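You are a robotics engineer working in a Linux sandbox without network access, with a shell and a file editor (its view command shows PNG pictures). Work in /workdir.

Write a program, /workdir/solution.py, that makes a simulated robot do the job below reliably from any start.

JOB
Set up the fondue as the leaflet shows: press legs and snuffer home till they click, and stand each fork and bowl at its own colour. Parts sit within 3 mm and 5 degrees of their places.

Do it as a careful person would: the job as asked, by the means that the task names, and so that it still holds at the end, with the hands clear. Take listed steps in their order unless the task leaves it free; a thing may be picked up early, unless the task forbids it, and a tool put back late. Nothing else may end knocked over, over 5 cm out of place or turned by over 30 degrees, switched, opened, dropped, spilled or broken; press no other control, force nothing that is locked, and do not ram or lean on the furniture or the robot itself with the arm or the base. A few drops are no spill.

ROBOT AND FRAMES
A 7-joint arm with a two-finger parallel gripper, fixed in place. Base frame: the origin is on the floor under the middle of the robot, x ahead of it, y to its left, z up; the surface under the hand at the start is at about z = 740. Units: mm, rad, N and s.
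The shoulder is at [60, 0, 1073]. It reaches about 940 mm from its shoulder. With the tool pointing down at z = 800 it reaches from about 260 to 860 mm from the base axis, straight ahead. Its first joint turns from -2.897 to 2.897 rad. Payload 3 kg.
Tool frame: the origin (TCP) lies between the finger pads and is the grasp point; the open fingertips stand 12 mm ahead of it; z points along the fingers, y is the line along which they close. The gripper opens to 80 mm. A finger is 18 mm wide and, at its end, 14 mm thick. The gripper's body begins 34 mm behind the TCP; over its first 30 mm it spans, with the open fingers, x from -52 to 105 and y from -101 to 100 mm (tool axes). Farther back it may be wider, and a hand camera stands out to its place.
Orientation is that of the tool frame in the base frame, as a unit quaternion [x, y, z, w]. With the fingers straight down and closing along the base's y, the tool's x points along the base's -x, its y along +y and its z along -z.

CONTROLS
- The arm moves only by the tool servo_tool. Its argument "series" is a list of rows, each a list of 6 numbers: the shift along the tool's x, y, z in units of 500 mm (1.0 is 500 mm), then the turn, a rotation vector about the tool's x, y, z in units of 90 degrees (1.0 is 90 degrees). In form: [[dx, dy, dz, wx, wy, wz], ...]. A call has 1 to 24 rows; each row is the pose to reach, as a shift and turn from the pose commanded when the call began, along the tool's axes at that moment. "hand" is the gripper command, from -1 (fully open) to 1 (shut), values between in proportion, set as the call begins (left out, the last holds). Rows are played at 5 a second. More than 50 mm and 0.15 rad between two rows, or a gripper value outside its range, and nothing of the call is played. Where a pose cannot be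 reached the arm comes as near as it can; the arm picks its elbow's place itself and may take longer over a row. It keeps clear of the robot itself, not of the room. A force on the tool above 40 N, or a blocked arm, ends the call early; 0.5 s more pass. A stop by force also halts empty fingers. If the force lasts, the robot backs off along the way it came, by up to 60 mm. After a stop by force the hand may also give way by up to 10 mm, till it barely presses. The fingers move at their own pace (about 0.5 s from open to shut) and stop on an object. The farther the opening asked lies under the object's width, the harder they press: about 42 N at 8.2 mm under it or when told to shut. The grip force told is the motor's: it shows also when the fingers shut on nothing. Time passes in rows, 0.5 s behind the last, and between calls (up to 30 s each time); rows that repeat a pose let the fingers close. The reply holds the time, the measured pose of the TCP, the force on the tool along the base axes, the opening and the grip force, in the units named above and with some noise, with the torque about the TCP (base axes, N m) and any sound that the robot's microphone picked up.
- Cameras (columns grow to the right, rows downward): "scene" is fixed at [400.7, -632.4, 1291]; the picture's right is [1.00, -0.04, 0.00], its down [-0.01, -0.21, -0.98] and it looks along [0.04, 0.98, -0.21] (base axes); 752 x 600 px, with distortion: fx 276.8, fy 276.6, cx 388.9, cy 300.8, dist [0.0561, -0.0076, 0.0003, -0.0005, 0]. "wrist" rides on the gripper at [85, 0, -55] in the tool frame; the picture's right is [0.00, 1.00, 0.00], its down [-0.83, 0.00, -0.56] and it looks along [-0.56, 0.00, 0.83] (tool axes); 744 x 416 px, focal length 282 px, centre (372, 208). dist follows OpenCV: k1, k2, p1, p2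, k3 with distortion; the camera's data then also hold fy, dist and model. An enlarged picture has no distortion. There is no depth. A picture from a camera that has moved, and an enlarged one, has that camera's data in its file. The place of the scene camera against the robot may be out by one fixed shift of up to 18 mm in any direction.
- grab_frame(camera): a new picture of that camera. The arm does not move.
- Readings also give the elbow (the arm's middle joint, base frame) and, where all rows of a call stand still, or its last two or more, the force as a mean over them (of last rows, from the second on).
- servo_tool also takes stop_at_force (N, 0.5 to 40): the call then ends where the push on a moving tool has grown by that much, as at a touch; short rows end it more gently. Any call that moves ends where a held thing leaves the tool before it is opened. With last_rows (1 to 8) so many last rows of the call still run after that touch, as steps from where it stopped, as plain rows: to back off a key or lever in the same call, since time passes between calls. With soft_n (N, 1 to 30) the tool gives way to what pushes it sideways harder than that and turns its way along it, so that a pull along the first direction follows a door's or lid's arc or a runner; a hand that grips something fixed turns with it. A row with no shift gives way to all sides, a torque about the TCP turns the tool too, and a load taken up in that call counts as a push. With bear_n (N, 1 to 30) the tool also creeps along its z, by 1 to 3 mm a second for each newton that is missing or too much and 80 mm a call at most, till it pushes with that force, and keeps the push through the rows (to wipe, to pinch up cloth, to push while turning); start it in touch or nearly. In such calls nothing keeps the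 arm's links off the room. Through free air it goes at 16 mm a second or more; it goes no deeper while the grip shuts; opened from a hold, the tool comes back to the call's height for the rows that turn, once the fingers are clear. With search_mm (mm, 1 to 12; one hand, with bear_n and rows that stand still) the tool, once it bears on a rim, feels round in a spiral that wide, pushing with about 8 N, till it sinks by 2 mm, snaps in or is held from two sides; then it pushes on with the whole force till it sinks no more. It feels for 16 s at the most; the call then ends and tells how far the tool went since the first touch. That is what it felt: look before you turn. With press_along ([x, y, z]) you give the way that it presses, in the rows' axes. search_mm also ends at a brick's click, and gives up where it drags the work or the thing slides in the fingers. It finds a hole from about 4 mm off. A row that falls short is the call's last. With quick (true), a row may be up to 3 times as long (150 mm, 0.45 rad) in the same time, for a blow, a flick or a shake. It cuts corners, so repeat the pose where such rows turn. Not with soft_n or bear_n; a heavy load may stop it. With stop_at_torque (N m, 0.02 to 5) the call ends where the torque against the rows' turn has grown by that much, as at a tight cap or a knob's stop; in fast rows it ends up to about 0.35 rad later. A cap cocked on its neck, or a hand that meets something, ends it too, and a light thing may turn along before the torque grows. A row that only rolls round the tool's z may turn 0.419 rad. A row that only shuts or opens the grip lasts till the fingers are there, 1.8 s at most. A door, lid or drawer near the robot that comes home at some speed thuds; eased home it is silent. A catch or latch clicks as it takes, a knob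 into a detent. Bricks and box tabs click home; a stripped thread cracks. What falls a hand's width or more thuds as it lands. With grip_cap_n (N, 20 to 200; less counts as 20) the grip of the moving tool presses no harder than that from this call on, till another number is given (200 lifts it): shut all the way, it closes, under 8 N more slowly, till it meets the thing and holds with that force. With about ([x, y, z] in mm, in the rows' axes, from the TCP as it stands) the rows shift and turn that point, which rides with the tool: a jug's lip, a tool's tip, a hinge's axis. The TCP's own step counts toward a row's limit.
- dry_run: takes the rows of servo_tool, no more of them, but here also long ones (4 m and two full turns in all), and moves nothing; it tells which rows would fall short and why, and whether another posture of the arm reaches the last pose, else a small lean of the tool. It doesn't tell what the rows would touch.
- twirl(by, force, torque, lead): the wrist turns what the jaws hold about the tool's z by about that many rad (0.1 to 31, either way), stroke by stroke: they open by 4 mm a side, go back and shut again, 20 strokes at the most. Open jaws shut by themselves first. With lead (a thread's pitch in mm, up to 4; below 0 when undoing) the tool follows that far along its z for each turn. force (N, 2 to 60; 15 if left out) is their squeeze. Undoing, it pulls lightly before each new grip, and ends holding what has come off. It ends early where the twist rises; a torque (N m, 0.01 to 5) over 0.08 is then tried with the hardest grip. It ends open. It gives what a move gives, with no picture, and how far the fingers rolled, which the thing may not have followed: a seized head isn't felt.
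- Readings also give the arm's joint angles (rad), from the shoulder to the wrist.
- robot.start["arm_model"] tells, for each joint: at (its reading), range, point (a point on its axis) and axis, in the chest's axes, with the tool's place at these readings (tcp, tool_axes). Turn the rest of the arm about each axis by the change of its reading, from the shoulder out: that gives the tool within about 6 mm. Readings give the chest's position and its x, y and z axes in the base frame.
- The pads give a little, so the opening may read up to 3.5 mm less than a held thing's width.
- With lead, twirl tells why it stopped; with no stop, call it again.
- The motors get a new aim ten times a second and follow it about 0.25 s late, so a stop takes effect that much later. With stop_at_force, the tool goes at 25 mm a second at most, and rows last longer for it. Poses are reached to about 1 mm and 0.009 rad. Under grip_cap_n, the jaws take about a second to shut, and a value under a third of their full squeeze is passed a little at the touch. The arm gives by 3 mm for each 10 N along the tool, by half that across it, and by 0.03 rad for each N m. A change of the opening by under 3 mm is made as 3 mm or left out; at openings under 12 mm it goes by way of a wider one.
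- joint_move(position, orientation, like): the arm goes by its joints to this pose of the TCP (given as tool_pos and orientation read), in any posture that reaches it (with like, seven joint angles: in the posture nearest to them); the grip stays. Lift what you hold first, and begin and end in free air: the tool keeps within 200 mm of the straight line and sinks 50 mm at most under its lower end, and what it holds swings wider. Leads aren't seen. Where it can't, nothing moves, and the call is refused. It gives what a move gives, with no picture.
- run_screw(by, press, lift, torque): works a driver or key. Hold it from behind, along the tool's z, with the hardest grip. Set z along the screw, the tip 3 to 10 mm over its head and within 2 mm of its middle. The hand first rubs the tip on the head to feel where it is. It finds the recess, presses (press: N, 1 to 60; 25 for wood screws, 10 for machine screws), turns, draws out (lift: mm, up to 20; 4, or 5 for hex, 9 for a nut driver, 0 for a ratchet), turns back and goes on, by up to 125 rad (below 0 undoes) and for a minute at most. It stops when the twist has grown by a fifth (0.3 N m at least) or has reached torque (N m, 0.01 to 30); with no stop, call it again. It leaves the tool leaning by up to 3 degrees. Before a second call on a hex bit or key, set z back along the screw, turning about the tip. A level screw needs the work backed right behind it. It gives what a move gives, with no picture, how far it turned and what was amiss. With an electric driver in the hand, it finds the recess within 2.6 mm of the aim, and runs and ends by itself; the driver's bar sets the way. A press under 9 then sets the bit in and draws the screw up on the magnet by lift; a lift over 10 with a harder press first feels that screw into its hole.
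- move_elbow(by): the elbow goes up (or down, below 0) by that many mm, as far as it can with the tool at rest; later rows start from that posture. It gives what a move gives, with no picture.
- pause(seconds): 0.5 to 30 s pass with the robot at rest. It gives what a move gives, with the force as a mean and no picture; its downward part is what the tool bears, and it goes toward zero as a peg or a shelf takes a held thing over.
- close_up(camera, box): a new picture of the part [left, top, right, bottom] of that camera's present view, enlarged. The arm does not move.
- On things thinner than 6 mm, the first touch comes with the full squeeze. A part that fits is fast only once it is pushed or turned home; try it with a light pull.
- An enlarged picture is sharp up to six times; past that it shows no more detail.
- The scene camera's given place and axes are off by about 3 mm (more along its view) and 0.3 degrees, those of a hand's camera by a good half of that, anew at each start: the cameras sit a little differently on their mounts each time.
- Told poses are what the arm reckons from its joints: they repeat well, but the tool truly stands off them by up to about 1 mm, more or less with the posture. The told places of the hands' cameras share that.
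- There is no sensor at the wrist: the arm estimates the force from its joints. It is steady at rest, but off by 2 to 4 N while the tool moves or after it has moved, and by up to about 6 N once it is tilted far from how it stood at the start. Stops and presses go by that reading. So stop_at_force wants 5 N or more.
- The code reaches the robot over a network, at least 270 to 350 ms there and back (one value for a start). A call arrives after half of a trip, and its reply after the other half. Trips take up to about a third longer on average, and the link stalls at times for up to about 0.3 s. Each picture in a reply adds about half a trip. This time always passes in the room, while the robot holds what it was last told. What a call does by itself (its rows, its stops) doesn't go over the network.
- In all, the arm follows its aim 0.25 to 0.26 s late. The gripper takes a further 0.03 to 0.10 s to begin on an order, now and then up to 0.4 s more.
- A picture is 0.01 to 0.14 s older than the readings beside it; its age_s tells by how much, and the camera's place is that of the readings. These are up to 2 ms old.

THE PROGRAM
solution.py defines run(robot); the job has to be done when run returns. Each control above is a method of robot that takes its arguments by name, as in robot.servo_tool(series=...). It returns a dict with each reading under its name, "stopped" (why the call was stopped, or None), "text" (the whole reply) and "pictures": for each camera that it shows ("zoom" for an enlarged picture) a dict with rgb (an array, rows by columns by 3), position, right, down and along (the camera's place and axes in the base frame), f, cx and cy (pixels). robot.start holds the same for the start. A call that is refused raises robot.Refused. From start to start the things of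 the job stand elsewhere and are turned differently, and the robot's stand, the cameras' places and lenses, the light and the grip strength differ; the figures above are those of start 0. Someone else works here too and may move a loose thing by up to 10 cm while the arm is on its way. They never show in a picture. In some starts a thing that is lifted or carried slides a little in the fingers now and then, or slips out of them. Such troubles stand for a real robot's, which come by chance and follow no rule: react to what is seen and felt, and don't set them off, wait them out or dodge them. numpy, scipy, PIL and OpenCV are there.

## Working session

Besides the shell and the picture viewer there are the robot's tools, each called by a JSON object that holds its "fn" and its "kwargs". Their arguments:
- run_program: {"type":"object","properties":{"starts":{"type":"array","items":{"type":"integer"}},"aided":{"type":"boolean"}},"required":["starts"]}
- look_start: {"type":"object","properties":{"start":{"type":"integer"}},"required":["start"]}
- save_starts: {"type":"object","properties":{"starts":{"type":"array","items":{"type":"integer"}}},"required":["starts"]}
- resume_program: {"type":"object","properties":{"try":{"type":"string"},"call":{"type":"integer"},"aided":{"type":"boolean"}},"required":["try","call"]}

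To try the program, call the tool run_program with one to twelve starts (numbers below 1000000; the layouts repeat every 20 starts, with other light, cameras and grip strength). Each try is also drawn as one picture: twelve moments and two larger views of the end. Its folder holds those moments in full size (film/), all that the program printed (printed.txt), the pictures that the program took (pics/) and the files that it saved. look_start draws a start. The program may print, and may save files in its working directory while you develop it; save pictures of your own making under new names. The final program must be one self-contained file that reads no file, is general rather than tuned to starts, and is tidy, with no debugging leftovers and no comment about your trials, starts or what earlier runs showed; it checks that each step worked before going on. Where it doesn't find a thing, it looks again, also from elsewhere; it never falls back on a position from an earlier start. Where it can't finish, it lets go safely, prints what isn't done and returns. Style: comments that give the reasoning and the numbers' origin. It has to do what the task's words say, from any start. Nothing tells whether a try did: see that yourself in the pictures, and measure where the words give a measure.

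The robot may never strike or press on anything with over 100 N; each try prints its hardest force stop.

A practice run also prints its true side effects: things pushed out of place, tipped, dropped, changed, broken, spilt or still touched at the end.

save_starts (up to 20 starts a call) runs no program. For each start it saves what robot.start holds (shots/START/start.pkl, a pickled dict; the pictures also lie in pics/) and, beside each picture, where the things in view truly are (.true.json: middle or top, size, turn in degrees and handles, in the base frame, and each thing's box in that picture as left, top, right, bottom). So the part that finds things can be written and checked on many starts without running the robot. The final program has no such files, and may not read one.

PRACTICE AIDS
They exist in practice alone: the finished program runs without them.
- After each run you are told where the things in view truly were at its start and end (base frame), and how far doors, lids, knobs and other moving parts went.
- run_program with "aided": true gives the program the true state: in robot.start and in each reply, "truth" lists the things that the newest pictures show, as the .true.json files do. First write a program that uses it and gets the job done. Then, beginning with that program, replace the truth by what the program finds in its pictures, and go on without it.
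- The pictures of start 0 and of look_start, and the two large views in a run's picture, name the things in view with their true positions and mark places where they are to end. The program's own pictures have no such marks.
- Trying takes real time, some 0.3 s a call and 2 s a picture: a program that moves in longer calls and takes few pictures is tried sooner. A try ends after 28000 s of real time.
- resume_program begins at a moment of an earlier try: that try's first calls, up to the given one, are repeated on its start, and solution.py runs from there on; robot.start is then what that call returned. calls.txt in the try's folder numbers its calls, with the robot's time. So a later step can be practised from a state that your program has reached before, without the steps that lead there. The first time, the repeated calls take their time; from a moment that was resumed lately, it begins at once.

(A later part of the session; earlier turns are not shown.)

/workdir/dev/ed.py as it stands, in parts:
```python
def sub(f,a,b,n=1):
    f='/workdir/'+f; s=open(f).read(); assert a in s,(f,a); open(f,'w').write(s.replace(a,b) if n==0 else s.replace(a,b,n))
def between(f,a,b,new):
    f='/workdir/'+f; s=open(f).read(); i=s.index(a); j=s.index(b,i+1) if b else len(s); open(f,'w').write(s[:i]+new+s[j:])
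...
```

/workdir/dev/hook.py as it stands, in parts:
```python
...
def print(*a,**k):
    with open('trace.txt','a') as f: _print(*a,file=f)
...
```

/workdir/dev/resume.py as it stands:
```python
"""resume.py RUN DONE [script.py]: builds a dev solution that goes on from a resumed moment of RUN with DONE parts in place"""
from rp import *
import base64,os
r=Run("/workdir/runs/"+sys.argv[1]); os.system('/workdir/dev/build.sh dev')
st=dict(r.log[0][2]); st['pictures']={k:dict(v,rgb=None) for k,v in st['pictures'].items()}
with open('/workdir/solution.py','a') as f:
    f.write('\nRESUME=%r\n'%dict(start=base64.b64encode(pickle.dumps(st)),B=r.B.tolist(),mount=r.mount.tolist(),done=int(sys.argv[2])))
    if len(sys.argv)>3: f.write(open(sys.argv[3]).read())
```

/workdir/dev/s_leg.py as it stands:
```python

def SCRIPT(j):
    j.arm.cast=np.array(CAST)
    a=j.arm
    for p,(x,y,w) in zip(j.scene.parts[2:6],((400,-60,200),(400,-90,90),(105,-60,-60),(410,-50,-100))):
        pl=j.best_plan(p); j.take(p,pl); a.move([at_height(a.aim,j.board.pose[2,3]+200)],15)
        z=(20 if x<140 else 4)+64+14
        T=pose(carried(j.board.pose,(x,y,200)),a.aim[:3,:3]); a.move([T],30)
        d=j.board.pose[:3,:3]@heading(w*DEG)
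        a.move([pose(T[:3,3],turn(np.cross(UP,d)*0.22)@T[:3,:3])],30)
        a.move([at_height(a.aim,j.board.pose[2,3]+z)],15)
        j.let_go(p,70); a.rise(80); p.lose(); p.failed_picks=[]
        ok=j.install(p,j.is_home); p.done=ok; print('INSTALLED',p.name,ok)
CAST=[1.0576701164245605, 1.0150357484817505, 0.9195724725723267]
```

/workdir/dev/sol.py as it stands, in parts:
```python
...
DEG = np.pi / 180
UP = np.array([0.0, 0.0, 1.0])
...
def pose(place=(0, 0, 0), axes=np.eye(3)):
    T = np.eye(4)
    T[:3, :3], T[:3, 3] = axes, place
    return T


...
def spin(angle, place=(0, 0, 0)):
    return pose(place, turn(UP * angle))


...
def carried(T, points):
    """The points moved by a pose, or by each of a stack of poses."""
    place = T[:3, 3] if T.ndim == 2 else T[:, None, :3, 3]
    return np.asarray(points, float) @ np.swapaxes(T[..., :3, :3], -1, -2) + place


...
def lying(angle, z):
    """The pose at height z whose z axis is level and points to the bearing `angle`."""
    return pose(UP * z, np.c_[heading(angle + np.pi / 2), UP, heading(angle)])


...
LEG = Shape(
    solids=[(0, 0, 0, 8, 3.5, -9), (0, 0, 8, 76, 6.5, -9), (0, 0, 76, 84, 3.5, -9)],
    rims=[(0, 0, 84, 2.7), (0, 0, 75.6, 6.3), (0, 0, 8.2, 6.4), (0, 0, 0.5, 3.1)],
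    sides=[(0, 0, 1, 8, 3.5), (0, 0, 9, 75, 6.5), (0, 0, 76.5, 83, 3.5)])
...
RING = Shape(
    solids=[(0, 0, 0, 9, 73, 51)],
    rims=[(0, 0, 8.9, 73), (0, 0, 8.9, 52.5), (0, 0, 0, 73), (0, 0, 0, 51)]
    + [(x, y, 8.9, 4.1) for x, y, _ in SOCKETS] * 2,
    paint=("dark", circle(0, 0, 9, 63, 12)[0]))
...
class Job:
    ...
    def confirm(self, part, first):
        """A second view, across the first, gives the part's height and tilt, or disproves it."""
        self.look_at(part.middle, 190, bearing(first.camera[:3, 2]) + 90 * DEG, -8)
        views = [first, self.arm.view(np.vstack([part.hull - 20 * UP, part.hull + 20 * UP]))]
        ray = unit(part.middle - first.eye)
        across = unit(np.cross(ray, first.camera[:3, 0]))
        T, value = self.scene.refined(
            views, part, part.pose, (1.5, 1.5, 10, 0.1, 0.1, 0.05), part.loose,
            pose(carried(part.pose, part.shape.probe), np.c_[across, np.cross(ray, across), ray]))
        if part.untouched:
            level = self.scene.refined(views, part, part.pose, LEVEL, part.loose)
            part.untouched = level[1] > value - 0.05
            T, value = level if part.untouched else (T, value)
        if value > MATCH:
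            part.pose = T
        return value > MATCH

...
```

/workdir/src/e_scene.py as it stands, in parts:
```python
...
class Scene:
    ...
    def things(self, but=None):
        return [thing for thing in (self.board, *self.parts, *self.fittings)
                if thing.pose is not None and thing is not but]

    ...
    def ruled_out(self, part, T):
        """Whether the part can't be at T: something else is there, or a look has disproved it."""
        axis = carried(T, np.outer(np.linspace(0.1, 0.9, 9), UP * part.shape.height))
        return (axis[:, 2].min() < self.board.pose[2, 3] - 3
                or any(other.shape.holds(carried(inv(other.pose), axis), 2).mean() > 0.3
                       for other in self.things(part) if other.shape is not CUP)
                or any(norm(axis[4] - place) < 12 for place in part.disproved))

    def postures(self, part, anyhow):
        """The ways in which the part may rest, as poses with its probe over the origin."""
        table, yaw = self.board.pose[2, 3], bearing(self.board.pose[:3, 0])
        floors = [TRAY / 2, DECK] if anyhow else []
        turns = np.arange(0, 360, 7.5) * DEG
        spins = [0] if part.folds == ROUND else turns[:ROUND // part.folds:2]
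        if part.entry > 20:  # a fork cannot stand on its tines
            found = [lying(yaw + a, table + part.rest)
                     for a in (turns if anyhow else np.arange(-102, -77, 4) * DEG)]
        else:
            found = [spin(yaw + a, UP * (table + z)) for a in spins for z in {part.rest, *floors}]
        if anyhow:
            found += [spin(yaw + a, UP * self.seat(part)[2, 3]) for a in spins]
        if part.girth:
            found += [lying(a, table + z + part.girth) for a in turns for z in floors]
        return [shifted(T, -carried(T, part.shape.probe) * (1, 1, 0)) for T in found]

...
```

```bash
cd /workdir; grep -v "   see \|cand \|jump err" runs/034_start81/trace.txt | cut -c1-210 | head -90
```

```text
[0 153s] BOARD [361.6 430.9 739.8] -44.90 mount [-0.82  0.17  0.86] [-0.001   0.0003  0.0006]
[11 202s] SURVEY missing []
[11 203s] PLAN leg 1 (373.0 38.6 5.0 lean 0.3 yaw 5) 1.6s cost 1.58 grip 0.00 pick (372.9 39.0 69.0 lean 179.7 yaw -40) end (-43.8 43.8 154.9 lean 180.0 yaw -38) n 2
[19 219s]   took gap 13.0 held [ 0.2  0.  -0.8]
[31 247s] PLAN leg 1 (367.3 33.2 -9.9 lean 14.2 yaw -2) 1.8s cost 12.75 grip 3.56 pick (376.5 36.6 47.9 lean 130.1 yaw 85) end (-46.0 35.6 219.0 lean 120.0 yaw 75) n 17
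[42 283s]     servo_tool STOP stopped in row 9: the force on the tool changed by as much as was asked; th [] z 784.9 gap 21.3
[46 291s]     servo_tool STOP stopped in row 3: the arm was blocked (hand on something outside); the comm [] z 790.5 gap 21.3
[46 291s] MISHAP in take stopped in row 3: the arm was blocked (hand on something outside)
leg 1: stopped in row 3: the arm was blocked (hand on something outside)
[49 296s] PLAN leg 1 (364.0 44.3 -25.6 lean 9.4 yaw 5) NONE 0.3s
leg 1: no grip takes it to its seat
INSTALLED leg 1 False
[49 301s] PLAN leg 2 (416.8 38.6 5.0 lean 0.3 yaw -2) 5.0s cost 2.33 grip 0.00 pick (416.8 39.0 69.0 lean 179.7 yaw 43) end (43.8 43.8 154.9 lean 180.0 yaw 45) n 2
[59 325s]   took gap 13.0 held [ 0.1 -0.  -0. ]
[211 787s] PLAN leg 2 (423.0 -105.7 10.7 lean 90.1 yaw -73) 0.4s cost 5.89 grip 3.51 pick (367.6 -123.2 19.1 lean 168.8 yaw -163) end (48.1 36.5 130.0 lean 101.0 yaw 120) n 2
[211 787s] PLAN leg 2 (342.7 -130.6 10.5 lean 89.9 yaw -73) NONE 0.4s
[217 800s]     servo_tool STOP stopped in row 9: the force on the tool changed by as much as was asked; th [] z 759.7 gap 20.8
[221 808s]   took gap 11.7 held [-0.4  0.   1.8]
[223 815s]    held leg 2 v223 shift [ 0.  0. -0.] turn [ 0. -0. -0.] score 0.71 (422.3 -105.2 120.4 lean 90.3 yaw -73) WHOLE
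[226 827s]    held leg 2 v226 shift [ 1.1  0.  -1. ] turn [0.5 0.6 0.2] score 0.71 (43.9 47.1 42.2 lean 0.9 yaw -150) 
[228 832s]   aligned off [-0.4 -0.1 17.6] lean 0.1
[229 837s]     servo_tool STOP stopped in row 11: the force on the tool changed by as much as was asked; t [] z 821.2 gap 11.7
[230 840s]     servo_tool STOP stopped in row 5: the force on the tool changed by as much as was asked; th ['heard: snap'] z 819.5 gap 11.7
[230 840s]   put off [-1.1 -0.6  1.4]
[234 847s]   at seat True off [ 0.   0.4 -1.8] lean 0.8
[234 847s]   SITS leg 2 True off [ 0.   0.4 -1.8]
INSTALLED leg 2 True
[234 849s] PLAN leg 3 (373.2 98.2 5.5 lean 0.2 yaw 1) 2.1s cost 1.75 grip 0.00 pick (373.1 98.5 69.5 lean 179.8 yaw -141) end (-43.8 -43.8 155.1 lean 180.0 yaw -135) n 2
[245 871s]   took gap 13.0 held [ 0.1  0.  -1. ]
[406 1402s] PLAN leg 3 (213.0 -135.9 8.8 lean 91.7 yaw 89) NONE 0.2s
[406 1402s] PLAN leg 3 (297.0 -136.3 6.3 lean 88.3 yaw 89) NONE 0.2s
leg 3: no grip takes it to its seat
INSTALLED leg 3 False
[406 1403s] PLAN leg 4 (417.4 98.8 5.1 lean 0.1 yaw 1) 1.3s cost 1.27 grip 0.00 pick (417.3 98.7 69.1 lean 179.9 yaw 16) end (43.8 -43.8 134.2 lean 180.0 yaw 15) n 17
[415 1420s]   took gap 13.0 held [ 0.1  0.  -0.2]
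[465 1573s] PLAN leg 4 (344.9 -130.1 10.6 lean 90.0 yaw -173) NONE 0.2s
[465 1573s] PLAN leg 4 (334.0 -46.8 10.6 lean 90.0 yaw -173) NONE 0.2s
leg 4: no grip takes it to its seat
INSTALLED leg 4 False
[465 1573s] END cpu 295 mem 349
```

```bash
cd /workdir; awk -F'[][ ]' '$2>=19 && $2<=75' runs/034_start81/trace.txt | cut -c1-200; python3 - <<'E'
import cv2,numpy as np,glob
fs=sorted(glob.glob('/workdir/runs/034_start81/ov0[2-4]*.jpg'))[:6]; print(fs)
ims=[cv2.imread(f) for f in fs]; ims+= [ims[0]*0]*(6-len(ims))
cv2.imwrite('/tmp/a.png',np.vstack([np.hstack(ims[i:i+2]) for i in (0,2,4)]))
E
```

```text
[19 219s]   took gap 13.0 held [ 0.2  0.  -0.8]
[28 240s]    cand leg 1 v28 0.6s (372.9 38.5 5.1 lean 0.3 yaw -5) 0.68 | (302.2 -64.7 4.3 lean 0.8 yaw -1) 0.29 | (419.5 58.3 2.9 lean 0.2 yaw 2) 0.26
[31 245s]    see leg 1 v31 (367.3 33.2 -9.9 lean 14.2 yaw -2) score 0.57 moved [ -7.7   0.2 -15.1]
[31 246s]    see leg 1 v31 (373.3 37.5 4.7 lean 0.8 yaw -7) score 0.05 moved [-0.4 -1.  -0.5]
[31 247s] PLAN leg 1 (367.3 33.2 -9.9 lean 14.2 yaw -2) 1.8s cost 12.75 grip 3.56 pick (376.5 36.6 47.9 lean 130.1 yaw 85) end (-46.0 35.6 219.0 lean 120.0 yaw 75) n 17
[34 257s]    jump err 0.01
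[38 272s]    see leg 1 v38 (368.2 41.6 -17.1 lean 5.6 yaw 4) score 0.68 moved [ 6.5  5.4 -7.2]
[42 283s]     servo_tool STOP stopped in row 9: the force on the tool changed by as much as was asked; th [] z 784.9 gap 21.3
[44 286s]    see leg 1 v44 (370.3 41.7 -16.6 lean 4.1 yaw 5) score 0.05 moved [ 1.6 -1.4  0.5]
[45 288s]    see leg 1 v45 (364.0 44.3 -25.6 lean 9.4 yaw 5) score 0.63 moved [-1.1  4.8 -8.4]
[46 291s]     servo_tool STOP stopped in row 3: the arm was blocked (hand on something outside); the comm [] z 790.5 gap 21.3
[46 291s] MISHAP in take stopped in row 3: the arm was blocked (hand on something outside)
leg 1: stopped in row 3: the arm was blocked (hand on something outside)
[49 296s] PLAN leg 1 (364.0 44.3 -25.6 lean 9.4 yaw 5) NONE 0.3s
leg 1: no grip takes it to its seat
[49 301s] PLAN leg 2 (416.8 38.6 5.0 lean 0.3 yaw -2) 5.0s cost 2.33 grip 0.00 pick (416.8 39.0 69.0 lean 179.7 yaw 43) end (43.8 43.8 154.9 lean 180.0 yaw 45) n 2
[53 313s]    see leg 2 v53 (417.9 40.3 6.6 lean 0.4 yaw -3) score 0.58 moved [1.9 0.5 1.6]
[57 321s]    see leg 2 v57 (418.1 40.4 6.8 lean 0.4 yaw -3) score 0.50 moved [ 0.3 -0.1  0.2]
[59 325s]   took gap 13.0 held [ 0.1 -0.  -0. ]
[68 348s]    cand leg 2 v68 0.6s (373.0 37.6 6.7 lean 0.4 yaw 0) 0.56 | (277.3 -65.9 4.6 lean 0.3 yaw 6) 0.34 | (302.4 -65.7 5.0 lean 0.5 yaw 0) 0.33
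[69 350s]    cand leg 2 v69 0.5s (372.8 38.0 5.9 lean 0.1 yaw 7) 0.47 | (372.7 38.4 4.8 lean 0.2 yaw -7) 0.45 | (364.3 59.0 4.6 lean 0.4 yaw -2) 0.15
[70 352s]    cand leg 2 v70 0.3s (298.5 -65.5 5.1 lean 0.6 yaw 2) 0.31 | (268.9 -57.9 3.9 lean 0.5 yaw -4) 0.21
[71 354s]    cand leg 2 v71 0.4s (297.0 -65.6 4.2 lean 0.6 yaw -0) 0.33 | (300.7 -65.6 5.3 lean 0.6 yaw 1) 0.33 | (277.0 -65.7 4.2 lean 0.6 yaw 0) 0.28
[74 367s]    jump err 0.27
leg 3: no grip takes it to its seat
leg 4: no grip takes it to its seat
['/workdir/runs/034_start81/ov028.jpg', '/workdir/runs/034_start81/ov031.jpg', '/workdir/runs/034_start81/ov038.jpg', '/workdir/runs/034_start81/ov044.jpg', '/workdir/runs/034_start81/ov045.jpg']
```

View /tmp/a.png

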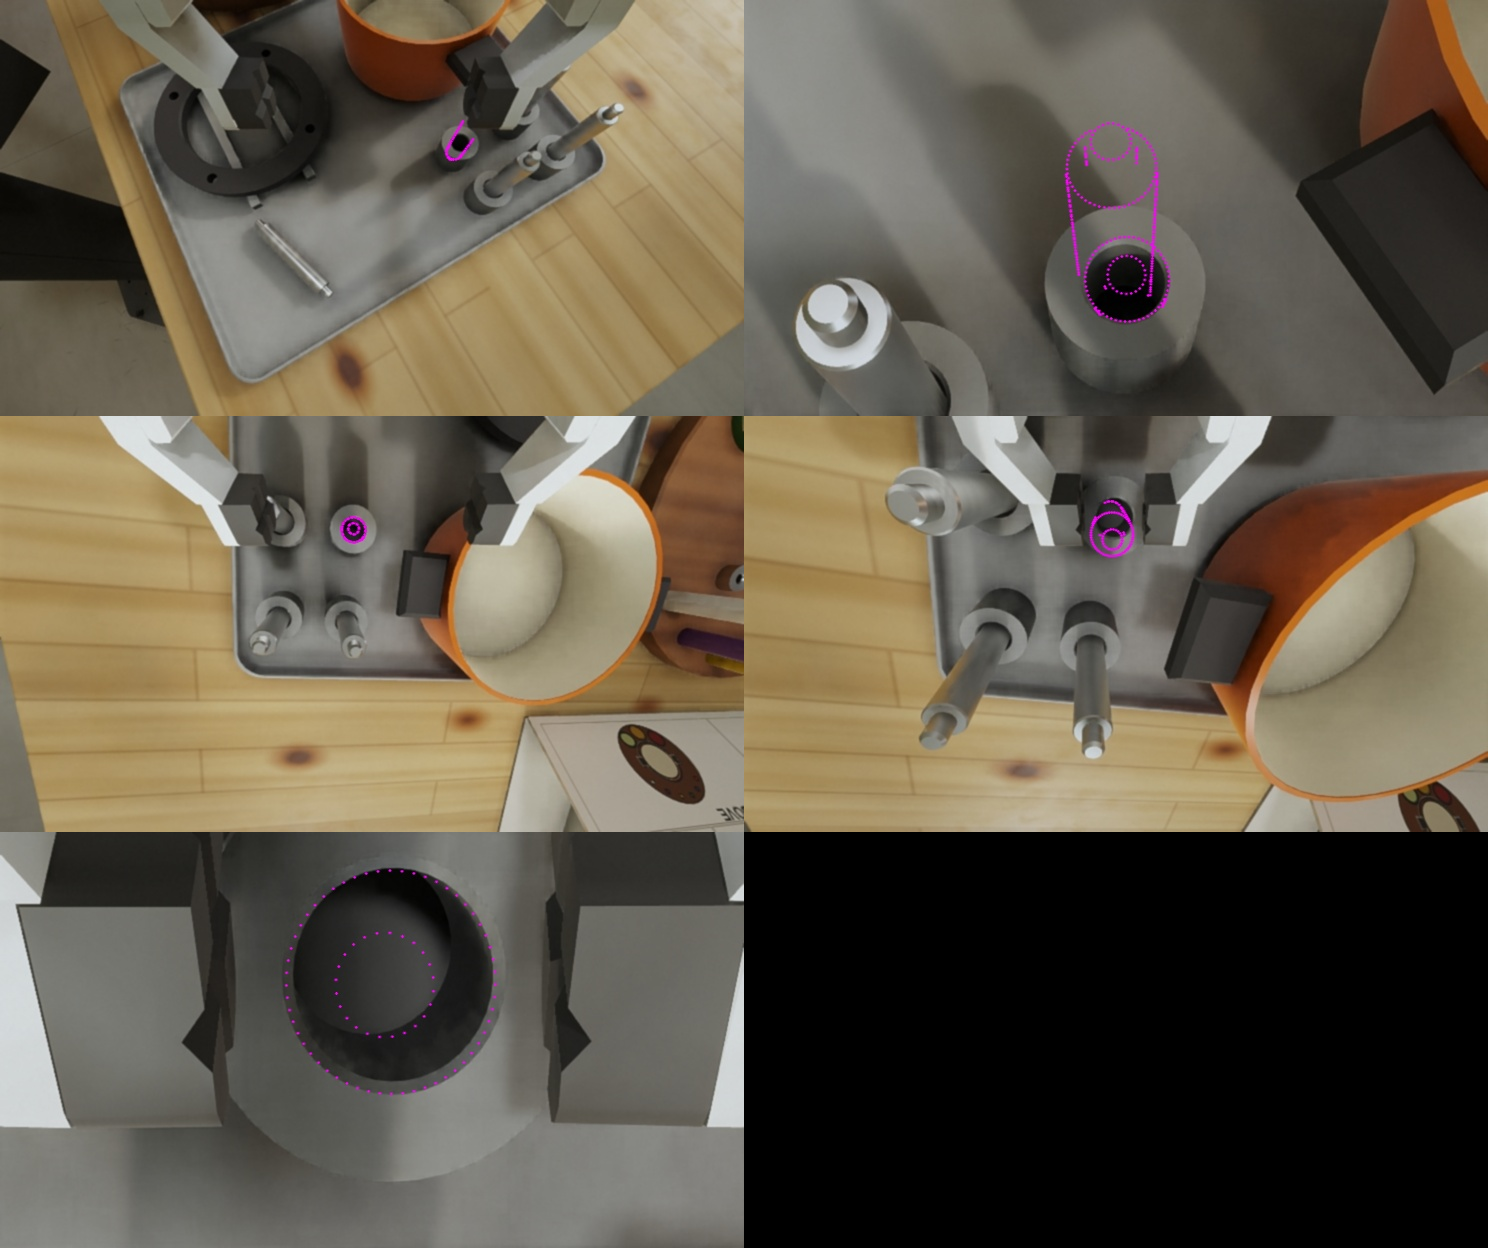

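```bash
cd /workdir; awk -F'[][ ]' '$2>=75 && $2<=211' runs/034_start81/trace.txt | grep -v "jump err" | cut -c1-190 | head -24; echo ...;  awk -F'[][ ]' '$2>=195 && $2<=211' runs/034_start81/trace.txt | grep -v "jump err" | cut -c1-190; sed -n '/^def sweep/,/^def /p' src/b_vision.py
```

```text
[77 372s]    cand leg 2 v77 0.7s (372.6 39.2 4.5 lean 0.3 yaw 9) 0.62 | (372.8 38.8 4.5 lean 0.2 yaw -3) 0.59 | (416.2 38.3 5.7 lean 0.1 yaw -7) 0.56
[78 374s]    cand leg 2 v78 0.4s (372.7 38.5 4.6 lean 0.3 yaw -10) 0.50 | (372.9 38.8 4.7 lean 0.2 yaw 7) 0.49 | (375.4 60.9 4.3 lean 0.3 yaw 1) 0.15
[81 380s]    see leg 2 v81 (374.9 41.6 7.9 lean 13.9 yaw -7) score 0.35 moved [3.8 0.6 3.3]
[81 381s]    see leg 2 v81 (372.1 34.8 3.6 lean 0.6 yaw -10) score 0.15 moved [-3.  -2.3 -1. ]
[84 386s]    cand leg 2 v84 0.6s (416.6 38.2 5.5 lean 0.2 yaw -8) 0.61 | (465.5 -120.6 3.0 lean 0.4 yaw 4) 0.28 | (289.2 -135.2 4.3 lean 0.4 yaw -0) 0.26
[85 388s]    cand leg 2 v85 0.4s (416.1 38.0 5.6 lean 0.3 yaw -5) 0.45 | (414.6 22.6 3.9 lean 0.3 yaw -4) 0.19
[86 390s]    cand leg 2 v86 0.4s (465.3 -120.3 3.2 lean 0.2 yaw -1) 0.17 | (463.1 -120.5 2.7 lean 0.2 yaw 1) 0.17 | (457.1 -99.5 4.5 lean 0.1 yaw -0) 0.14
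[87 392s]    cand leg 2 v87 0.4s (280.8 -142.8 5.0 lean 0.5 yaw 4) 0.20 | (283.5 -135.3 4.1 lean 0.6 yaw 4) 0.19 | (292.9 -134.8 4.9 lean 0.7 yaw 5) 0.18
[90 399s]    cand leg 2 v90 0.6s (416.7 38.5 5.2 lean 0.2 yaw -8) 0.65 | (461.0 -110.5 3.6 lean 0.2 yaw 0) 0.27 | (475.6 -119.1 3.6 lean 0.0 yaw -1) 0.21
[91 402s]    cand leg 2 v91 0.4s (416.6 38.0 5.1 lean 0.1 yaw -6) 0.54 | (416.6 38.5 4.9 lean 0.2 yaw -6) 0.47 | (418.6 60.3 4.4 lean 0.4 yaw 1) 0.15
[94 408s]    see leg 2 v94 (416.2 34.3 -0.5 lean 14.1 yaw -12) score 0.43 moved [-2.9 -2.3 -5.6]
[94 408s]    see leg 2 v94 (417.1 32.1 5.0 lean 0.4 yaw -9) score 0.04 moved [-3.7 -4.5 -0.1]
[97 414s]    cand leg 2 v97 0.6s (294.5 -64.7 4.1 lean 0.2 yaw 1) 0.36 | (273.3 -65.0 4.5 lean 0.6 yaw 5) 0.30 | (460.3 -93.9 4.1 lean 0.5 yaw 1) 0.22
[98 416s]    cand leg 2 v98 0.4s (292.0 -64.9 4.3 lean 0.5 yaw -2) 0.33 | (292.3 -64.9 4.4 lean 0.5 yaw -0) 0.32 | (272.8 -64.9 4.5 lean 0.6 yaw 3) 0.24
[99 418s]    cand leg 2 v99 0.4s (293.2 -65.0 3.9 lean 0.6 yaw -0) 0.33 | (294.2 -64.9 4.6 lean 0.5 yaw -2) 0.32 | (272.5 -65.1 4.4 lean 0.8 yaw 2) 0.26
[105 434s]    cand leg 2 v105 0.6s (465.6 -118.9 3.4 lean 0.1 yaw -5) 0.27 | (376.9 -6.9 3.4 lean 0.2 yaw -3) 0.24 | (376.0 0.1 3.7 lean 0.5 yaw 3) 0.21
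[106 437s]    cand leg 2 v106 0.4s (463.3 -119.0 4.5 lean 0.4 yaw 0) 0.15 | (457.3 -117.8 3.7 lean 0.1 yaw 1) 0.14 | (463.1 -97.4 4.6 lean 0.3 yaw 1) 0.12
[107 438s]    cand leg 2 v107 0.4s (376.8 -8.8 4.4 lean 0.2 yaw -2) 0.18 | (376.0 0.7 4.1 lean 0.2 yaw 0) 0.15 | (371.1 -23.4 3.9 lean 0.5 yaw 0) 0.09
[110 446s]    cand leg 2 v110 0.6s (461.9 -118.6 2.5 lean 0.3 yaw -1) 0.31 | (376.4 20.2 5.0 lean 0.3 yaw 1) 0.24 | (427.3 -81.8 4.4 lean 0.3 yaw 1) 0.20
[111 448s]    cand leg 2 v111 0.4s (461.0 -118.6 4.1 lean 0.2 yaw -2) 0.20 | (459.9 -118.7 3.3 lean 0.1 yaw 1) 0.19 | (459.8 -98.0 4.9 lean 0.1 yaw 1) 0.15
[112 450s]    cand leg 2 v112 0.4s (377.1 23.8 3.5 lean 0.3 yaw -4) 0.18 | (378.2 -7.1 4.3 lean 0.2 yaw 1) 0.07
[114 457s]    cand leg 2 v114 4.8s (311.2 -127.4 21.0 lean 75.7 yaw -89) 0.64 | (311.0 -127.3 23.1 lean 78.9 yaw -90) 0.63 | (226.8 -126.4 35.9 lean 97.6 yaw 89) 0.61
[115 463s]    cand leg 2 v115 0.8s (293.8 -136.3 4.9 lean 83.3 yaw -90) 0.79 | (216.5 -134.9 20.6 lean 96.7 yaw 87) 0.78 | (302.3 -135.2 16.3 lean 85.0 yaw -93) 0.76
[118 470s]    see leg 2 v118 (300.3 -135.7 12.6 lean 90.1 yaw -90) score 0.32 moved [ 5.1 -4.1  7.7]
...
leg 1: stopped in row 3: the arm was blocked (hand on something outside)
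leg 1: no grip takes it to its seat
[197 731s]    cand leg 2 v197 6.6s (441.4 95.6 23.2 lean 87.1 yaw 90) 0.43 | (441.6 95.7 17.0 lean 87.3 yaw 90) 0.40 | (525.0 95.4 27.4 lean 92.1 yaw -90) 0.38
[198 739s]    cand leg 2 v198 0.9s (441.4 96.4 24.9 lean 87.6 yaw 89) 0.35 | (442.4 96.7 4.1 lean 87.6 yaw 90) 0.35 | (441.2 82.9 27.6 lean 87.6 yaw 90) 0.35
[199 742s]    cand leg 2 v199 0.9s (439.4 53.5 8.4 lean 88.0 yaw 90) 0.31 | (441.5 54.9 22.7 lean 87.6 yaw 90) 0.30 | (525.8 53.4 10.7 lean 92.4 yaw -90) 0.29
[200 745s]    cand leg 2 v200 0.9s (441.2 41.8 23.2 lean 87.7 yaw 90) 0.34 | (441.4 55.2 23.8 lean 87.6 yaw 90) 0.33 | (442.5 52.3 -2.3 lean 87.7 yaw 90) 0.33
[203 758s]    cand leg 2 v203 6.4s (338.3 -102.1 33.9 lean 93.9 yaw 91) 0.42 | (530.3 99.4 39.2 lean 98.0 yaw -90) 0.36 | (395.3 24.1 27.7 lean 5.2 yaw -10) 0.32
[204 766s]    cand leg 2 v204 0.9s (422.8 -103.6 13.5 lean 91.7 yaw -71) 0.76 | (343.4 -129.9 11.3 lean 88.5 yaw 108) 0.75 | (343.3 -130.3 10.8 lean 88.8 yaw 108) 0.74
[211 787s]    see leg 2 v211 (423.0 -105.7 10.7 lean 90.1 yaw -73) score 0.57 moved [-1.4 -1.6 -2.8]
[211 787s] PLAN leg 2 (423.0 -105.7 10.7 lean 90.1 yaw -73) 0.4s cost 5.89 grip 3.51 pick (367.6 -123.2 19.1 lean 168.8 yaw -163) end (48.1 36.5 130.0 lean 101.0 yaw 120) n 2
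[211 787s] PLAN leg 2 (342.7 -130.6 10.5 lean 89.9 yaw -73) NONE 0.4s
def sweep(view, shape, postures, centre, reach, step, count):
    """The best distinct matches within reach of centre; postures are poses over the origin.
    The outline changes little over a tile of 60 mm, so it is worked out once for each tile."""
    tile, found = grid(30, step), []
    for offset in grid(max(reach - 30, 0), 60):
        for posture in postures:
            T = shifted(posture, offset + (centre[0], centre[1], 0))
            mask, spots = ((view.painted(shape.colour), shape.spots) if shape.colour
                           else (view.open, [shape.probe]))
            shown = mask[view.index(view.pixels(carried(T, spots) + tile[:, None]))] > 0
            shifts = tile[(shown.mean(1) > 0.25) & (norm(tile + offset, axis=1) < reach)]
            if len(shifts):
                values = scores(view, shape, T, stacked(shifts), step, most=130)
                for _ in range(3):
                    k = values.argmax()
                    found.append((values[k], shifted(T, shifts[k])))
                    values[norm(shifts - shifts[k], axis=1) < 10] = -1
    best = []
    for value, T in sorted(found, key=lambda f: -f[0]):
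        if len(best) < count and value > 0.15 and all(
                norm(carried(T, shape.middle) - carried(B, shape.middle)) > 10
                or T[:3, 2] @ B[:3, 2] < 0.9 for B in best):
            best.append(T)
    return best


def slides(view, shape, T, others):
```

```bash
cd /workdir; python3 - <<'E'
import cv2,numpy as np,glob
fs=['/workdir/runs/034_start81/ov%03d.jpg'%n for n in (114,115,118,211)]
ims=[cv2.imread(f) for f in fs]
cv2.imwrite('/tmp/a.png',np.vstack([np.hstack(ims[i:i+2]) for i in (0,2)]))
E
sed -n '/^def match/,/^def sweep/p' src/b_vision.py
```

```text
def match(views, shape, T, spread, others, frame):
    """The pose near T that matches the views best. spread is how far it may plausibly be off:
    three shifts and three turns in `frame`. Poses are scattered that widely, then ever more
    closely round the best so far; a plain fit would settle on the first shadow or highlight."""
    spread, random, x = np.array(spread, float), np.random.default_rng(0), np.zeros((1, 6))
    hull = carried(inv(frame) @ T, shape.hull[::5])

    def moves(x):
        return frame @ stacked(x[:, :3] * spread[:3], x[:, 3:] * spread[3:]) @ inv(frame)

    stray = max(norm(carried(inv(frame) @ move @ frame, hull) - hull, axis=1).mean()
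                for move in moves(np.eye(6)))
    for width in (1.2, 0.6, 0.3, 0.15, 0.08):
        x = np.vstack([x, *(x + width * random.normal(size=(1800 // len(x), *x.shape)))])
        values = np.mean([scores(view, shape, T, moves(x), 0.4 * width * stray, others)
                          for view in views], 0) - 0.003 * (x ** 2).sum(1)
        best = []
        for _ in range(12):
            best.append(x[values.argmax()])
            values[norm(x - best[-1], axis=1) < 1.2 * width] = -np.inf
        x = np.array(best)
    return fit(views, shape, moves(x[:1])[0] @ T, spread, others, frame, (0.8, 0.5))


def fit(views, shape, T, spread, others, frame, reaches):
    """Least-squares pose of the shape on the edges within each of the reaches (mm) in turn."""
    spread, inside, x = np.array(spread, float), inv(frame) @ T, np.zeros(6)

    def placed(x):
        return frame @ pose(x[:3] * spread[:3], turn(x[3:] * spread[3:])) @ inside

    def misses(x):
        return np.concatenate([((view.pixels(carried(placed(x), p)) - e) * n).sum(1) / blur
                               for view, p, e, n, blur in pairs])

    for reach in reaches:
        now, pairs = placed(x), []
        for view in views:
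            points, steps = shape.outline(now, view, others)
            seen = view.shows(carried(now, points))
            if seen.sum() >= 8:
                points, world = points[seen], carried(now, points[seen])
                n = view.normals(world, steps[seen] @ now[:3, :3].T)
                scale = view.f / view.depth(world)
                edge, ok = view.edges_near(view.pixels(world), n, np.maximum(reach * scale, 1.5))
                # An edge is good to 0.3 pixels, and the model to 0.1 mm.
                pairs.append((view, points[ok], edge[ok], n[ok], np.hypot(0.3, 0.1 * scale[ok])))
        if sum(len(pair[1]) for pair in pairs) < 8:
            break
        for _ in range(4):
            r = misses(x)
            J = np.array([(misses(x + 1e-3 * d) - r) / 1e-3 for d in np.eye(6)]).T
            # Strays count little, and neighbours err alike: some 40 points are independent.
            w = min(1, 40 / len(r)) / (1 + (r / max(2, 2.5 * np.median(abs(r)))) ** 2)
            x = x - np.linalg.solve(J.T @ (J * w[:, None]) + np.eye(6), J.T @ (r * w) + x)
    return placed(x)
```

View /tmp/a.png

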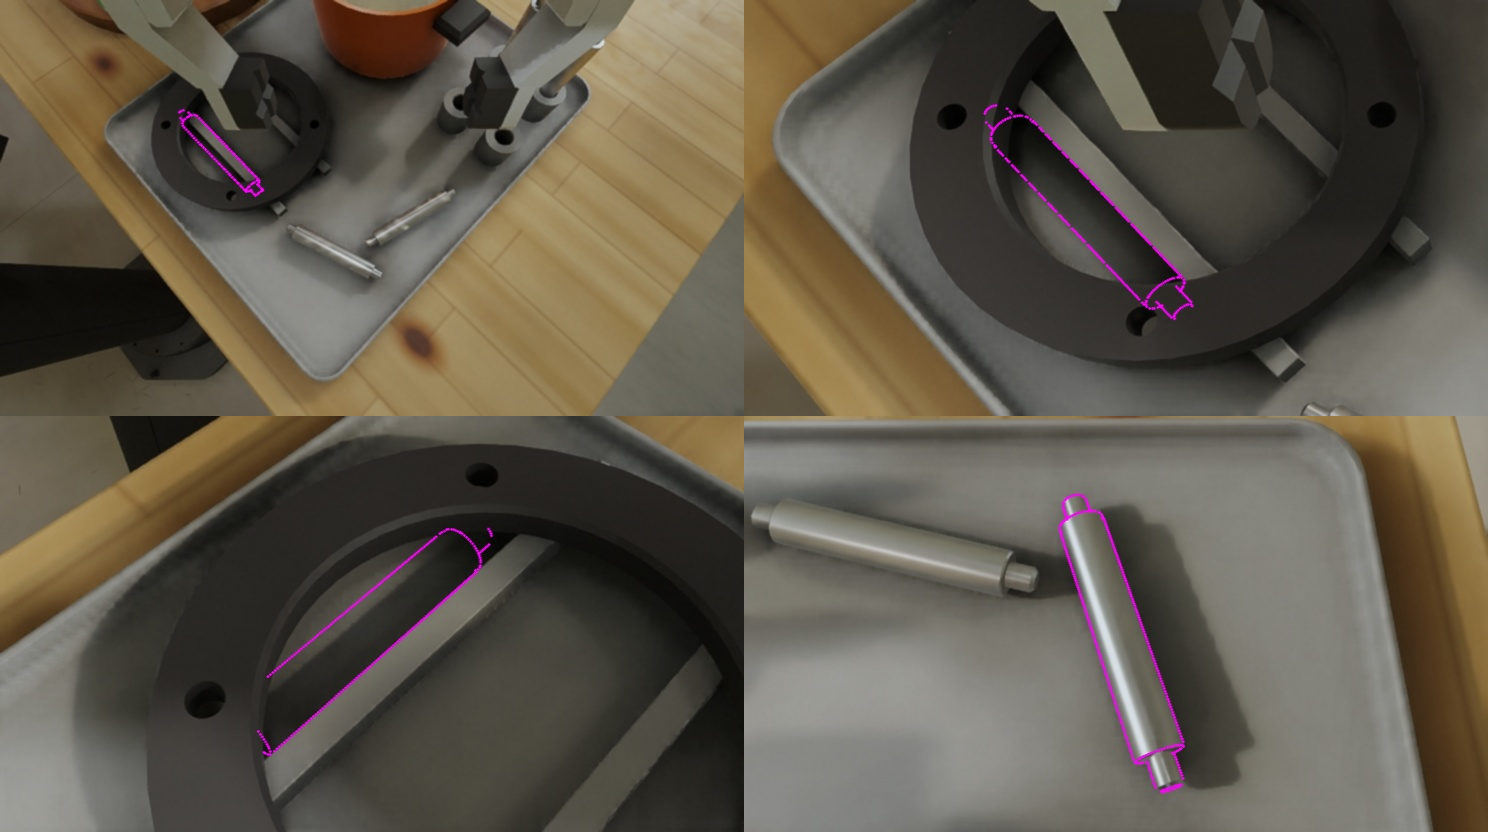

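```bash
cd /workdir; dev/x <<'E'
from ed import *
sub(F,'''            part.untouched = level[1] > value - 0.05
''','''            # A leg stands only in a cup, and plumb; askew, it could be fitted to an empty one.
            part.untouched = level[1] > value - 0.05 or part.shape is LEG
''')
sub(E,'''        """Whether the part can't be at T: something else is there, or a look has disproved it."""
        axis = carried(T, np.outer(np.linspace(0.1, 0.9, 9), UP * part.shape.height))
        return (axis[:, 2].min() < self.board.pose[2, 3] - 3
''','''        """Whether the part can't be at T: something else is there, or a look has disproved it.
        What looks like a leg inside the ring is one of the rails that the ring is laid out on."""
        axis = carried(T, np.outer(np.linspace(0.1, 0.9, 9), UP * part.shape.height))
        return (axis[:, 2].min() < self.board.pose[2, 3] - 3
                or part.shape is LEG and any(norm(axis[4] - other.middle) < 55
                                             for other in self.things() if other.shape is RING)
''')
between(E,'''        if part.entry > 20:  # a fork''','''        if anyhow:
            found +=''','''        if part in self.forks:
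            found = [lying(yaw + a, table + part.rest)
                     for a in (turns if anyhow else np.arange(-102, -77, 4) * DEG)]
        elif part.stands_free or not anyhow:
            found = [spin(yaw + a, UP * (table + z)) for a in spins for z in {part.rest, *floors}]
        else:
            found = []  # a leg that has left its cup can stand only in a socket
''')
E
sed -n '/def postures/,/def candidates/p' src/e_scene.py; dev/build.sh dev; cd dev; sed -i 's/((400,-60,200),(400,-90,90),(105,-60,-60),(410,-50,-100))/((400,-60,200),(400,-90,90),(390,-100,20),(410,-70,-80))/' s_leg.py; python3 resume.py 033_start81 2 s_leg.py
```

```text
    def postures(self, part, anyhow):
        """The ways in which the part may rest, as poses with its probe over the origin."""
        table, yaw = self.board.pose[2, 3], bearing(self.board.pose[:3, 0])
        floors = [TRAY / 2, DECK] if anyhow else []
        turns = np.arange(0, 360, 7.5) * DEG
        spins = [0] if part.folds == ROUND else turns[:ROUND // part.folds:2]
        if part in self.forks:
            found = [lying(yaw + a, table + part.rest)
                     for a in (turns if anyhow else np.arange(-102, -77, 4) * DEG)]
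        elif part.stands_free or not anyhow:
            found = [spin(yaw + a, UP * (table + z)) for a in spins for z in {part.rest, *floors}]
        else:
            found = []  # a leg that has left its cup can stand only in a socket
        if anyhow:
            found += [spin(yaw + a, UP * self.seat(part)[2, 3]) for a in spins]
        if part.girth:
            found += [lying(a, table + z + part.girth) for a in turns for z in floors]
        return [shifted(T, -carried(T, part.shape.probe) * (1, 1, 0)) for T in found]

    def candidates(self, view, part, centre, reach, anyhow):
2171 solution.py
2171 solution.py
```

{"fn": "resume_program", "kwargs": {"try": "033_start81", "call": 64}}

```text
start 81: the program ran to its end; ended at 1822 s after 867 calls; force stops 1, the hardest at 49 N; side effects: none; picture: runs/035_start81/film.png
truly, at the start (base frame, mm): fondue board middle [361.0, 431.0, 777.0], turned -45.0 degrees; fondue burner middle [544.0, 56.0, 761.0], turned -45.0 degrees; pot ring middle [469.0, 182.0, 756.0], turned -45.0 degrees; fondue pot middle [593.0, 295.0, 781.0], turned -45.0 degrees; fondue fork middle [35.0, 715.0, 764.0], turned -46.0 degrees; fondue fork middle [56.0, 693.0, 764.0], turned -46.0 degrees; fondue fork middle [78.0, 670.0, 764.0], turned -46.0 degrees; fondue fork middle [99.0, 648.0, 764.0], turned -46.0 degrees; fondue fork middle [120.0, 625.0, 764.0], turned -46.0 degrees; fondue fork middle [142.0, 603.0, 764.0], turned -46.0 degrees; sauce bowl middle [111.0, 490.0, 762.0], turned -46.0 degrees; sauce bowl middle [184.0, 559.0, 762.0], turned -46.0 degrees; sauce bowl middle [256.0, 628.0, 762.0], turned -46.0 degrees; burner snuffer middle [608.0, 120.0, 757.0], turned -45.0 degrees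; stove leg middle [653.0, 196.0, 786.0], turned -45.0 degrees; stove leg middle [684.0, 165.0, 786.0], turned -45.0 degrees
truly, at the end (base frame, mm): fondue board middle [356.0, 425.0, 777.0], turned -43.0 degrees; fondue burner middle [356.0, 425.0, 777.0], turned -39.0 degrees; pot ring middle [472.0, 178.0, 756.0], turned -44.0 degrees; fondue pot middle [594.0, 294.0, 781.0], turned -44.0 degrees; fondue fork middle [35.0, 715.0, 764.0], turned -46.0 degrees; fondue fork middle [56.0, 693.0, 764.0], turned -46.0 degrees; fondue fork middle [78.0, 670.0, 764.0], turned -46.0 degrees; fondue fork middle [99.0, 648.0, 764.0], turned -46.0 degrees; fondue fork middle [120.0, 625.0, 764.0], turned -46.0 degrees; fondue fork middle [142.0, 603.0, 764.0], turned -46.0 degrees; sauce bowl middle [111.0, 490.0, 762.0], turned -46.0 degrees; sauce bowl middle [184.0, 559.0, 762.0], turned -46.0 degrees; sauce bowl middle [256.0, 628.0, 762.0], turned -46.0 degrees; burner snuffer middle [356.0, 425.0, 800.0], turned -45.0 degrees; stove leg middle [556.0, 13.0, 756.0], turned 56.0 degrees; stove leg middle [612.0, 109.0, 750.0], turned -53.0 degrees
```

```bash
cd /workdir; grep -v "   see \|cand \|jump err" runs/035_start81/trace.txt | cut -c1-200 | head -70
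```

```text
[0 1s] BOARD [361.6 430.9 739.8] -44.90 mount [-0.82  0.17  0.86] [-0.001   0.0003  0.0006]
[11 49s] SURVEY missing []
[11 51s] PLAN leg 1 (373.2 38.5 4.3 lean 0.6 yaw -2) 1.5s cost 1.57 grip 0.00 pick (373.2 39.2 68.3 lean 179.4 yaw -40) end (-43.8 43.8 154.8 lean 180.0 yaw -38) n 2
[19 67s]   took gap 13.0 held [-0.   0.  -0.4]
[53 156s] PLAN leg 1 (444.7 -146.9 10.9 lean 90.2 yaw -66) NONE 1.3s
[53 157s] PLAN leg 1 (368.2 -181.5 10.6 lean 89.8 yaw -66) 0.9s cost 5.48 grip 3.06 pick (421.1 -157.9 19.3 lean 160.1 yaw 25) end (-49.0 37.1 144.1 lean 110.0 yaw 52) n 17
[59 174s]     servo_tool STOP stopped in row 9: the force on the tool changed by as much as was asked; th [] z 760.2 gap 21.3
[63 182s]   took gap 11.7 held [1.4 0.  2.7]
[65 190s]    held leg 1 v65 shift [ 0.  0. -0.] turn [ 0.  0. -0.] score 0.64 (369.4 -181.1 132.8 lean 90.5 yaw -66) WHOLE
[69 213s]    held leg 1 v69 shift [-3.1  0.1  1.1] turn [ 0.5 -0.4 -0.2] score 0.76 (-43.1 46.1 39.9 lean 0.8 yaw -52) 
[70 216s]   aligned off [-0.  -0.2 17.8] lean 0.2
[72 227s]     servo_tool STOP stopped in row 6: the force on the tool changed by as much as was asked; th [] z 818.1 gap 11.7
[75 236s]    held leg 1 v75 shift [ 3.7  0.1 -1. ] turn [-0.   0.   0.6] score 0.77 (-43.1 43.8 32.1 lean 0.4 yaw -52) 
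[76 239s]   aligned off [-0.8 -0.  17.6] lean 0.4
[77 246s]     servo_tool STOP stopped in row 12: the force on the tool changed by as much as was asked; t [] z 814.8 gap 11.7
[78 251s]     servo_tool STOP stopped in row 6: the force on the tool changed by as much as was asked; th [] z 814.4 gap 11.7
[81 260s]    held leg 1 v81 shift [ 5.4 -0.2 -1.7] turn [-1.1  0.9  0.4] score 0.77 (-43.3 43.9 36.3 lean 1.3 yaw -53) 
[87 271s]   aligned off [ 1.6  1.  17.8] lean 0.1
[88 277s]     servo_tool STOP stopped in row 12: the force on the tool changed by as much as was asked; t [] z 808.9 gap 11.7
[89 282s]     servo_tool STOP stopped in row 6: the force on the tool changed by as much as was asked; th [] z 808.8 gap 11.7
[92 291s]    held leg 1 v92 shift [ 5.6 -0.  -2.5] turn [-0.2 -1.8 -0.1] score 0.76 (-43.5 42.8 34.7 lean 1.6 yaw -54) 
[93 294s]   aligned off [-0.1  0.3 18.4] lean 0.1
[94 301s]     servo_tool STOP stopped in row 13: the force on the tool changed by as much as was asked; t [] z 803.8 gap 11.7
[95 305s]     servo_tool STOP stopped in row 6: the force on the tool changed by as much as was asked; th [] z 803.5 gap 11.7
[97 313s] MISHAP in put it does not go into its seat
leg 1: it does not go into its seat
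[104 350s]     servo_tool STOP stopped in row 18: the force on the tool changed by as much as was asked; t [] z 767.1 gap 11.7
[108 358s] PLAN leg 1 (366.1 -181.9 15.9 lean 90.5 yaw -66) 1.1s cost 6.28 grip 3.06 pick (419.6 -159.3 23.8 lean 158.4 yaw 26) end (-49.0 37.1 144.0 lean 110.0 yaw 52) n 17
[108 360s] PLAN leg 1 (443.0 -147.9 15.2 lean 89.5 yaw -66) NONE 1.6s
[114 374s]     servo_tool STOP stopped in row 9: the force on the tool changed by as much as was asked; th [] z 760.6 gap 21.3
[118 381s]   took gap 12.0 held [-0.7  0.  -1.6]
[120 388s]    held leg 1 v120 shift [ 0. -0.  0.] turn [-0.  0.  0.] score 0.62 (374.0 -179.8 129.9 lean 84.0 yaw -67) WHOLE
[124 412s]    held leg 1 v124 shift [-2.7 -0.   0.8] turn [ 0.1 -0.6  0.3] score 0.85 (-46.8 41.4 39.5 lean 1.0 yaw -53) 
[128 420s]    held leg 1 v128 shift [ 0. -0. -0.] turn [-0.2 -0.   0. ] score 0.76 (-43.3 44.4 38.9 lean 0.3 yaw -53) 
[129 423s]   aligned off [ 0.2  0.1 17.3] lean 0.3
[130 429s]     servo_tool STOP stopped in row 12: the force on the tool changed by as much as was asked; t [] z 819.3 gap 12.0
[131 433s]     servo_tool STOP stopped in row 6: the force on the tool changed by as much as was asked; th [] z 819.2 gap 12.0
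[132 437s]     servo_tool STOP stopped in row 8: the force on the tool changed by as much as was asked; th [] z 819.0 gap 12.0
[134 442s]    held leg 1 v134 shift [-0.   0.   0.2] turn [-0.2 -0.7  0.3] score 0.82 (-43.7 43.1 38.0 lean 0.4 yaw -53) 
[136 447s]   aligned off [-1.6  0.1 17.7] lean 0.5
[137 454s]     servo_tool STOP stopped in row 12: the force on the tool changed by as much as was asked; t [] z 818.8 gap 12.0
[138 457s]     servo_tool STOP stopped in row 6: the force on the tool changed by as much as was asked; th [] z 818.8 gap 12.0
[139 462s]     servo_tool STOP stopped in row 8: the force on the tool changed by as much as was asked; th [] z 818.1 gap 12.0
[141 466s]    held leg 1 v141 shift [ 0.7 -0.1 -0.4] turn [-0.7  0.4 -0. ] score 0.80 (-43.4 43.2 39.9 lean 0.5 yaw -54) 
[145 475s]   aligned off [ 0.8  0.4 17.7] lean 0.3
[146 480s]     servo_tool STOP stopped in row 10: the force on the tool changed by as much as was asked; t [] z 824.1 gap 12.0
[147 486s]     servo_tool STOP stopped in row 8: the force on the tool changed by as much as was asked; th [] z 818.2 gap 12.0
[148 492s]     servo_tool STOP stopped in row 8: the force on the tool changed by as much as was asked; th [] z 817.8 gap 12.0
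[150 496s]    held leg 1 v150 shift [ 1.   0.1 -0.3] turn [ 0.4 -2.3 -0.1] score 0.79 (-43.0 42.5 38.9 lean 2.3 yaw -54) 
[152 501s]    held leg 1 v152 shift [-0. -0.  0.] turn [-0. -0. -0.] score 0.79 (-43.4 44.2 40.3 lean 0.3 yaw -54) 
[152 501s]   aligned off [-0.  -0.1 19.4] lean 0.1
[153 508s]     servo_tool STOP stopped in row 13: the force on the tool changed by as much as was asked; t [] z 817.1 gap 12.0
[154 512s]     servo_tool STOP stopped in row 6: the force on the tool changed by as much as was asked; th [] z 817.0 gap 12.0
[155 517s]     servo_tool STOP stopped in row 8: the force on the tool changed by as much as was asked; th [] z 816.4 gap 12.0
[156 520s] MISHAP in put it does not go into its seat
leg 1: it does not go into its seat
[165 563s]     servo_tool STOP stopped in row 18: the force on the tool changed by as much as was asked; t [] z 763.7 gap 12.0
[169 571s] PLAN leg 1 (371.1 -180.4 11.6 lean 84.4 yaw -67) 1.4s cost 6.58 grip 3.51 pick (422.5 -155.9 25.4 lean 164.7 yaw 21) end (-49.0 37.1 144.2 lean 101.0 yaw 52) n 2
[169 573s] PLAN leg 1 (447.9 -147.3 19.7 lean 95.6 yaw -67) NONE 2.1s
[175 588s]     servo_tool STOP stopped in row 9: the force on the tool changed by as much as was asked; th [] z 763.8 gap 21.3
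[179 596s]   took gap 12.0 held [0.8 0.  1.1]
[181 603s]    held leg 1 v181 shift [ 0. -0.  0.] turn [-0. -0.  0.] score 0.78 (374.3 -180.3 126.4 lean 81.9 yaw -68) WHOLE
[184 620s]    held leg 1 v184 shift [ 0.3 -0.1 -0.8] turn [ 0.1  1.4 -0.1] score 0.77 (-42.8 43.5 44.1 lean 1.4 yaw -30) 
[185 622s]   aligned off [-0.2  0.3 17.9] lean 0.0
[186 627s]     servo_tool STOP stopped in row 12: the force on the tool changed by as much as was asked; t [] z 816.0 gap 12.0
[187 630s]     servo_tool STOP stopped in row 6: the force on the tool changed by as much as was asked; th [] z 815.8 gap 12.0
[190 638s]    held leg 1 v190 shift [ 4.7  0.1 -1.1] turn [ 0.7 -0.3  0.2] score 0.77 (-43.6 43.0 33.2 lean 0.2 yaw -30) 
[193 643s]   aligned off [-1.1 -0.3 18. ] lean 0.5
[194 649s]     servo_tool STOP stopped in row 13: the force on the tool changed by as much as was asked; t [] z 810.5 gap 12.0
[195 653s]     servo_tool STOP stopped in row 6: the force on the tool changed by as much as was asked; th [] z 810.1 gap 12.0
```

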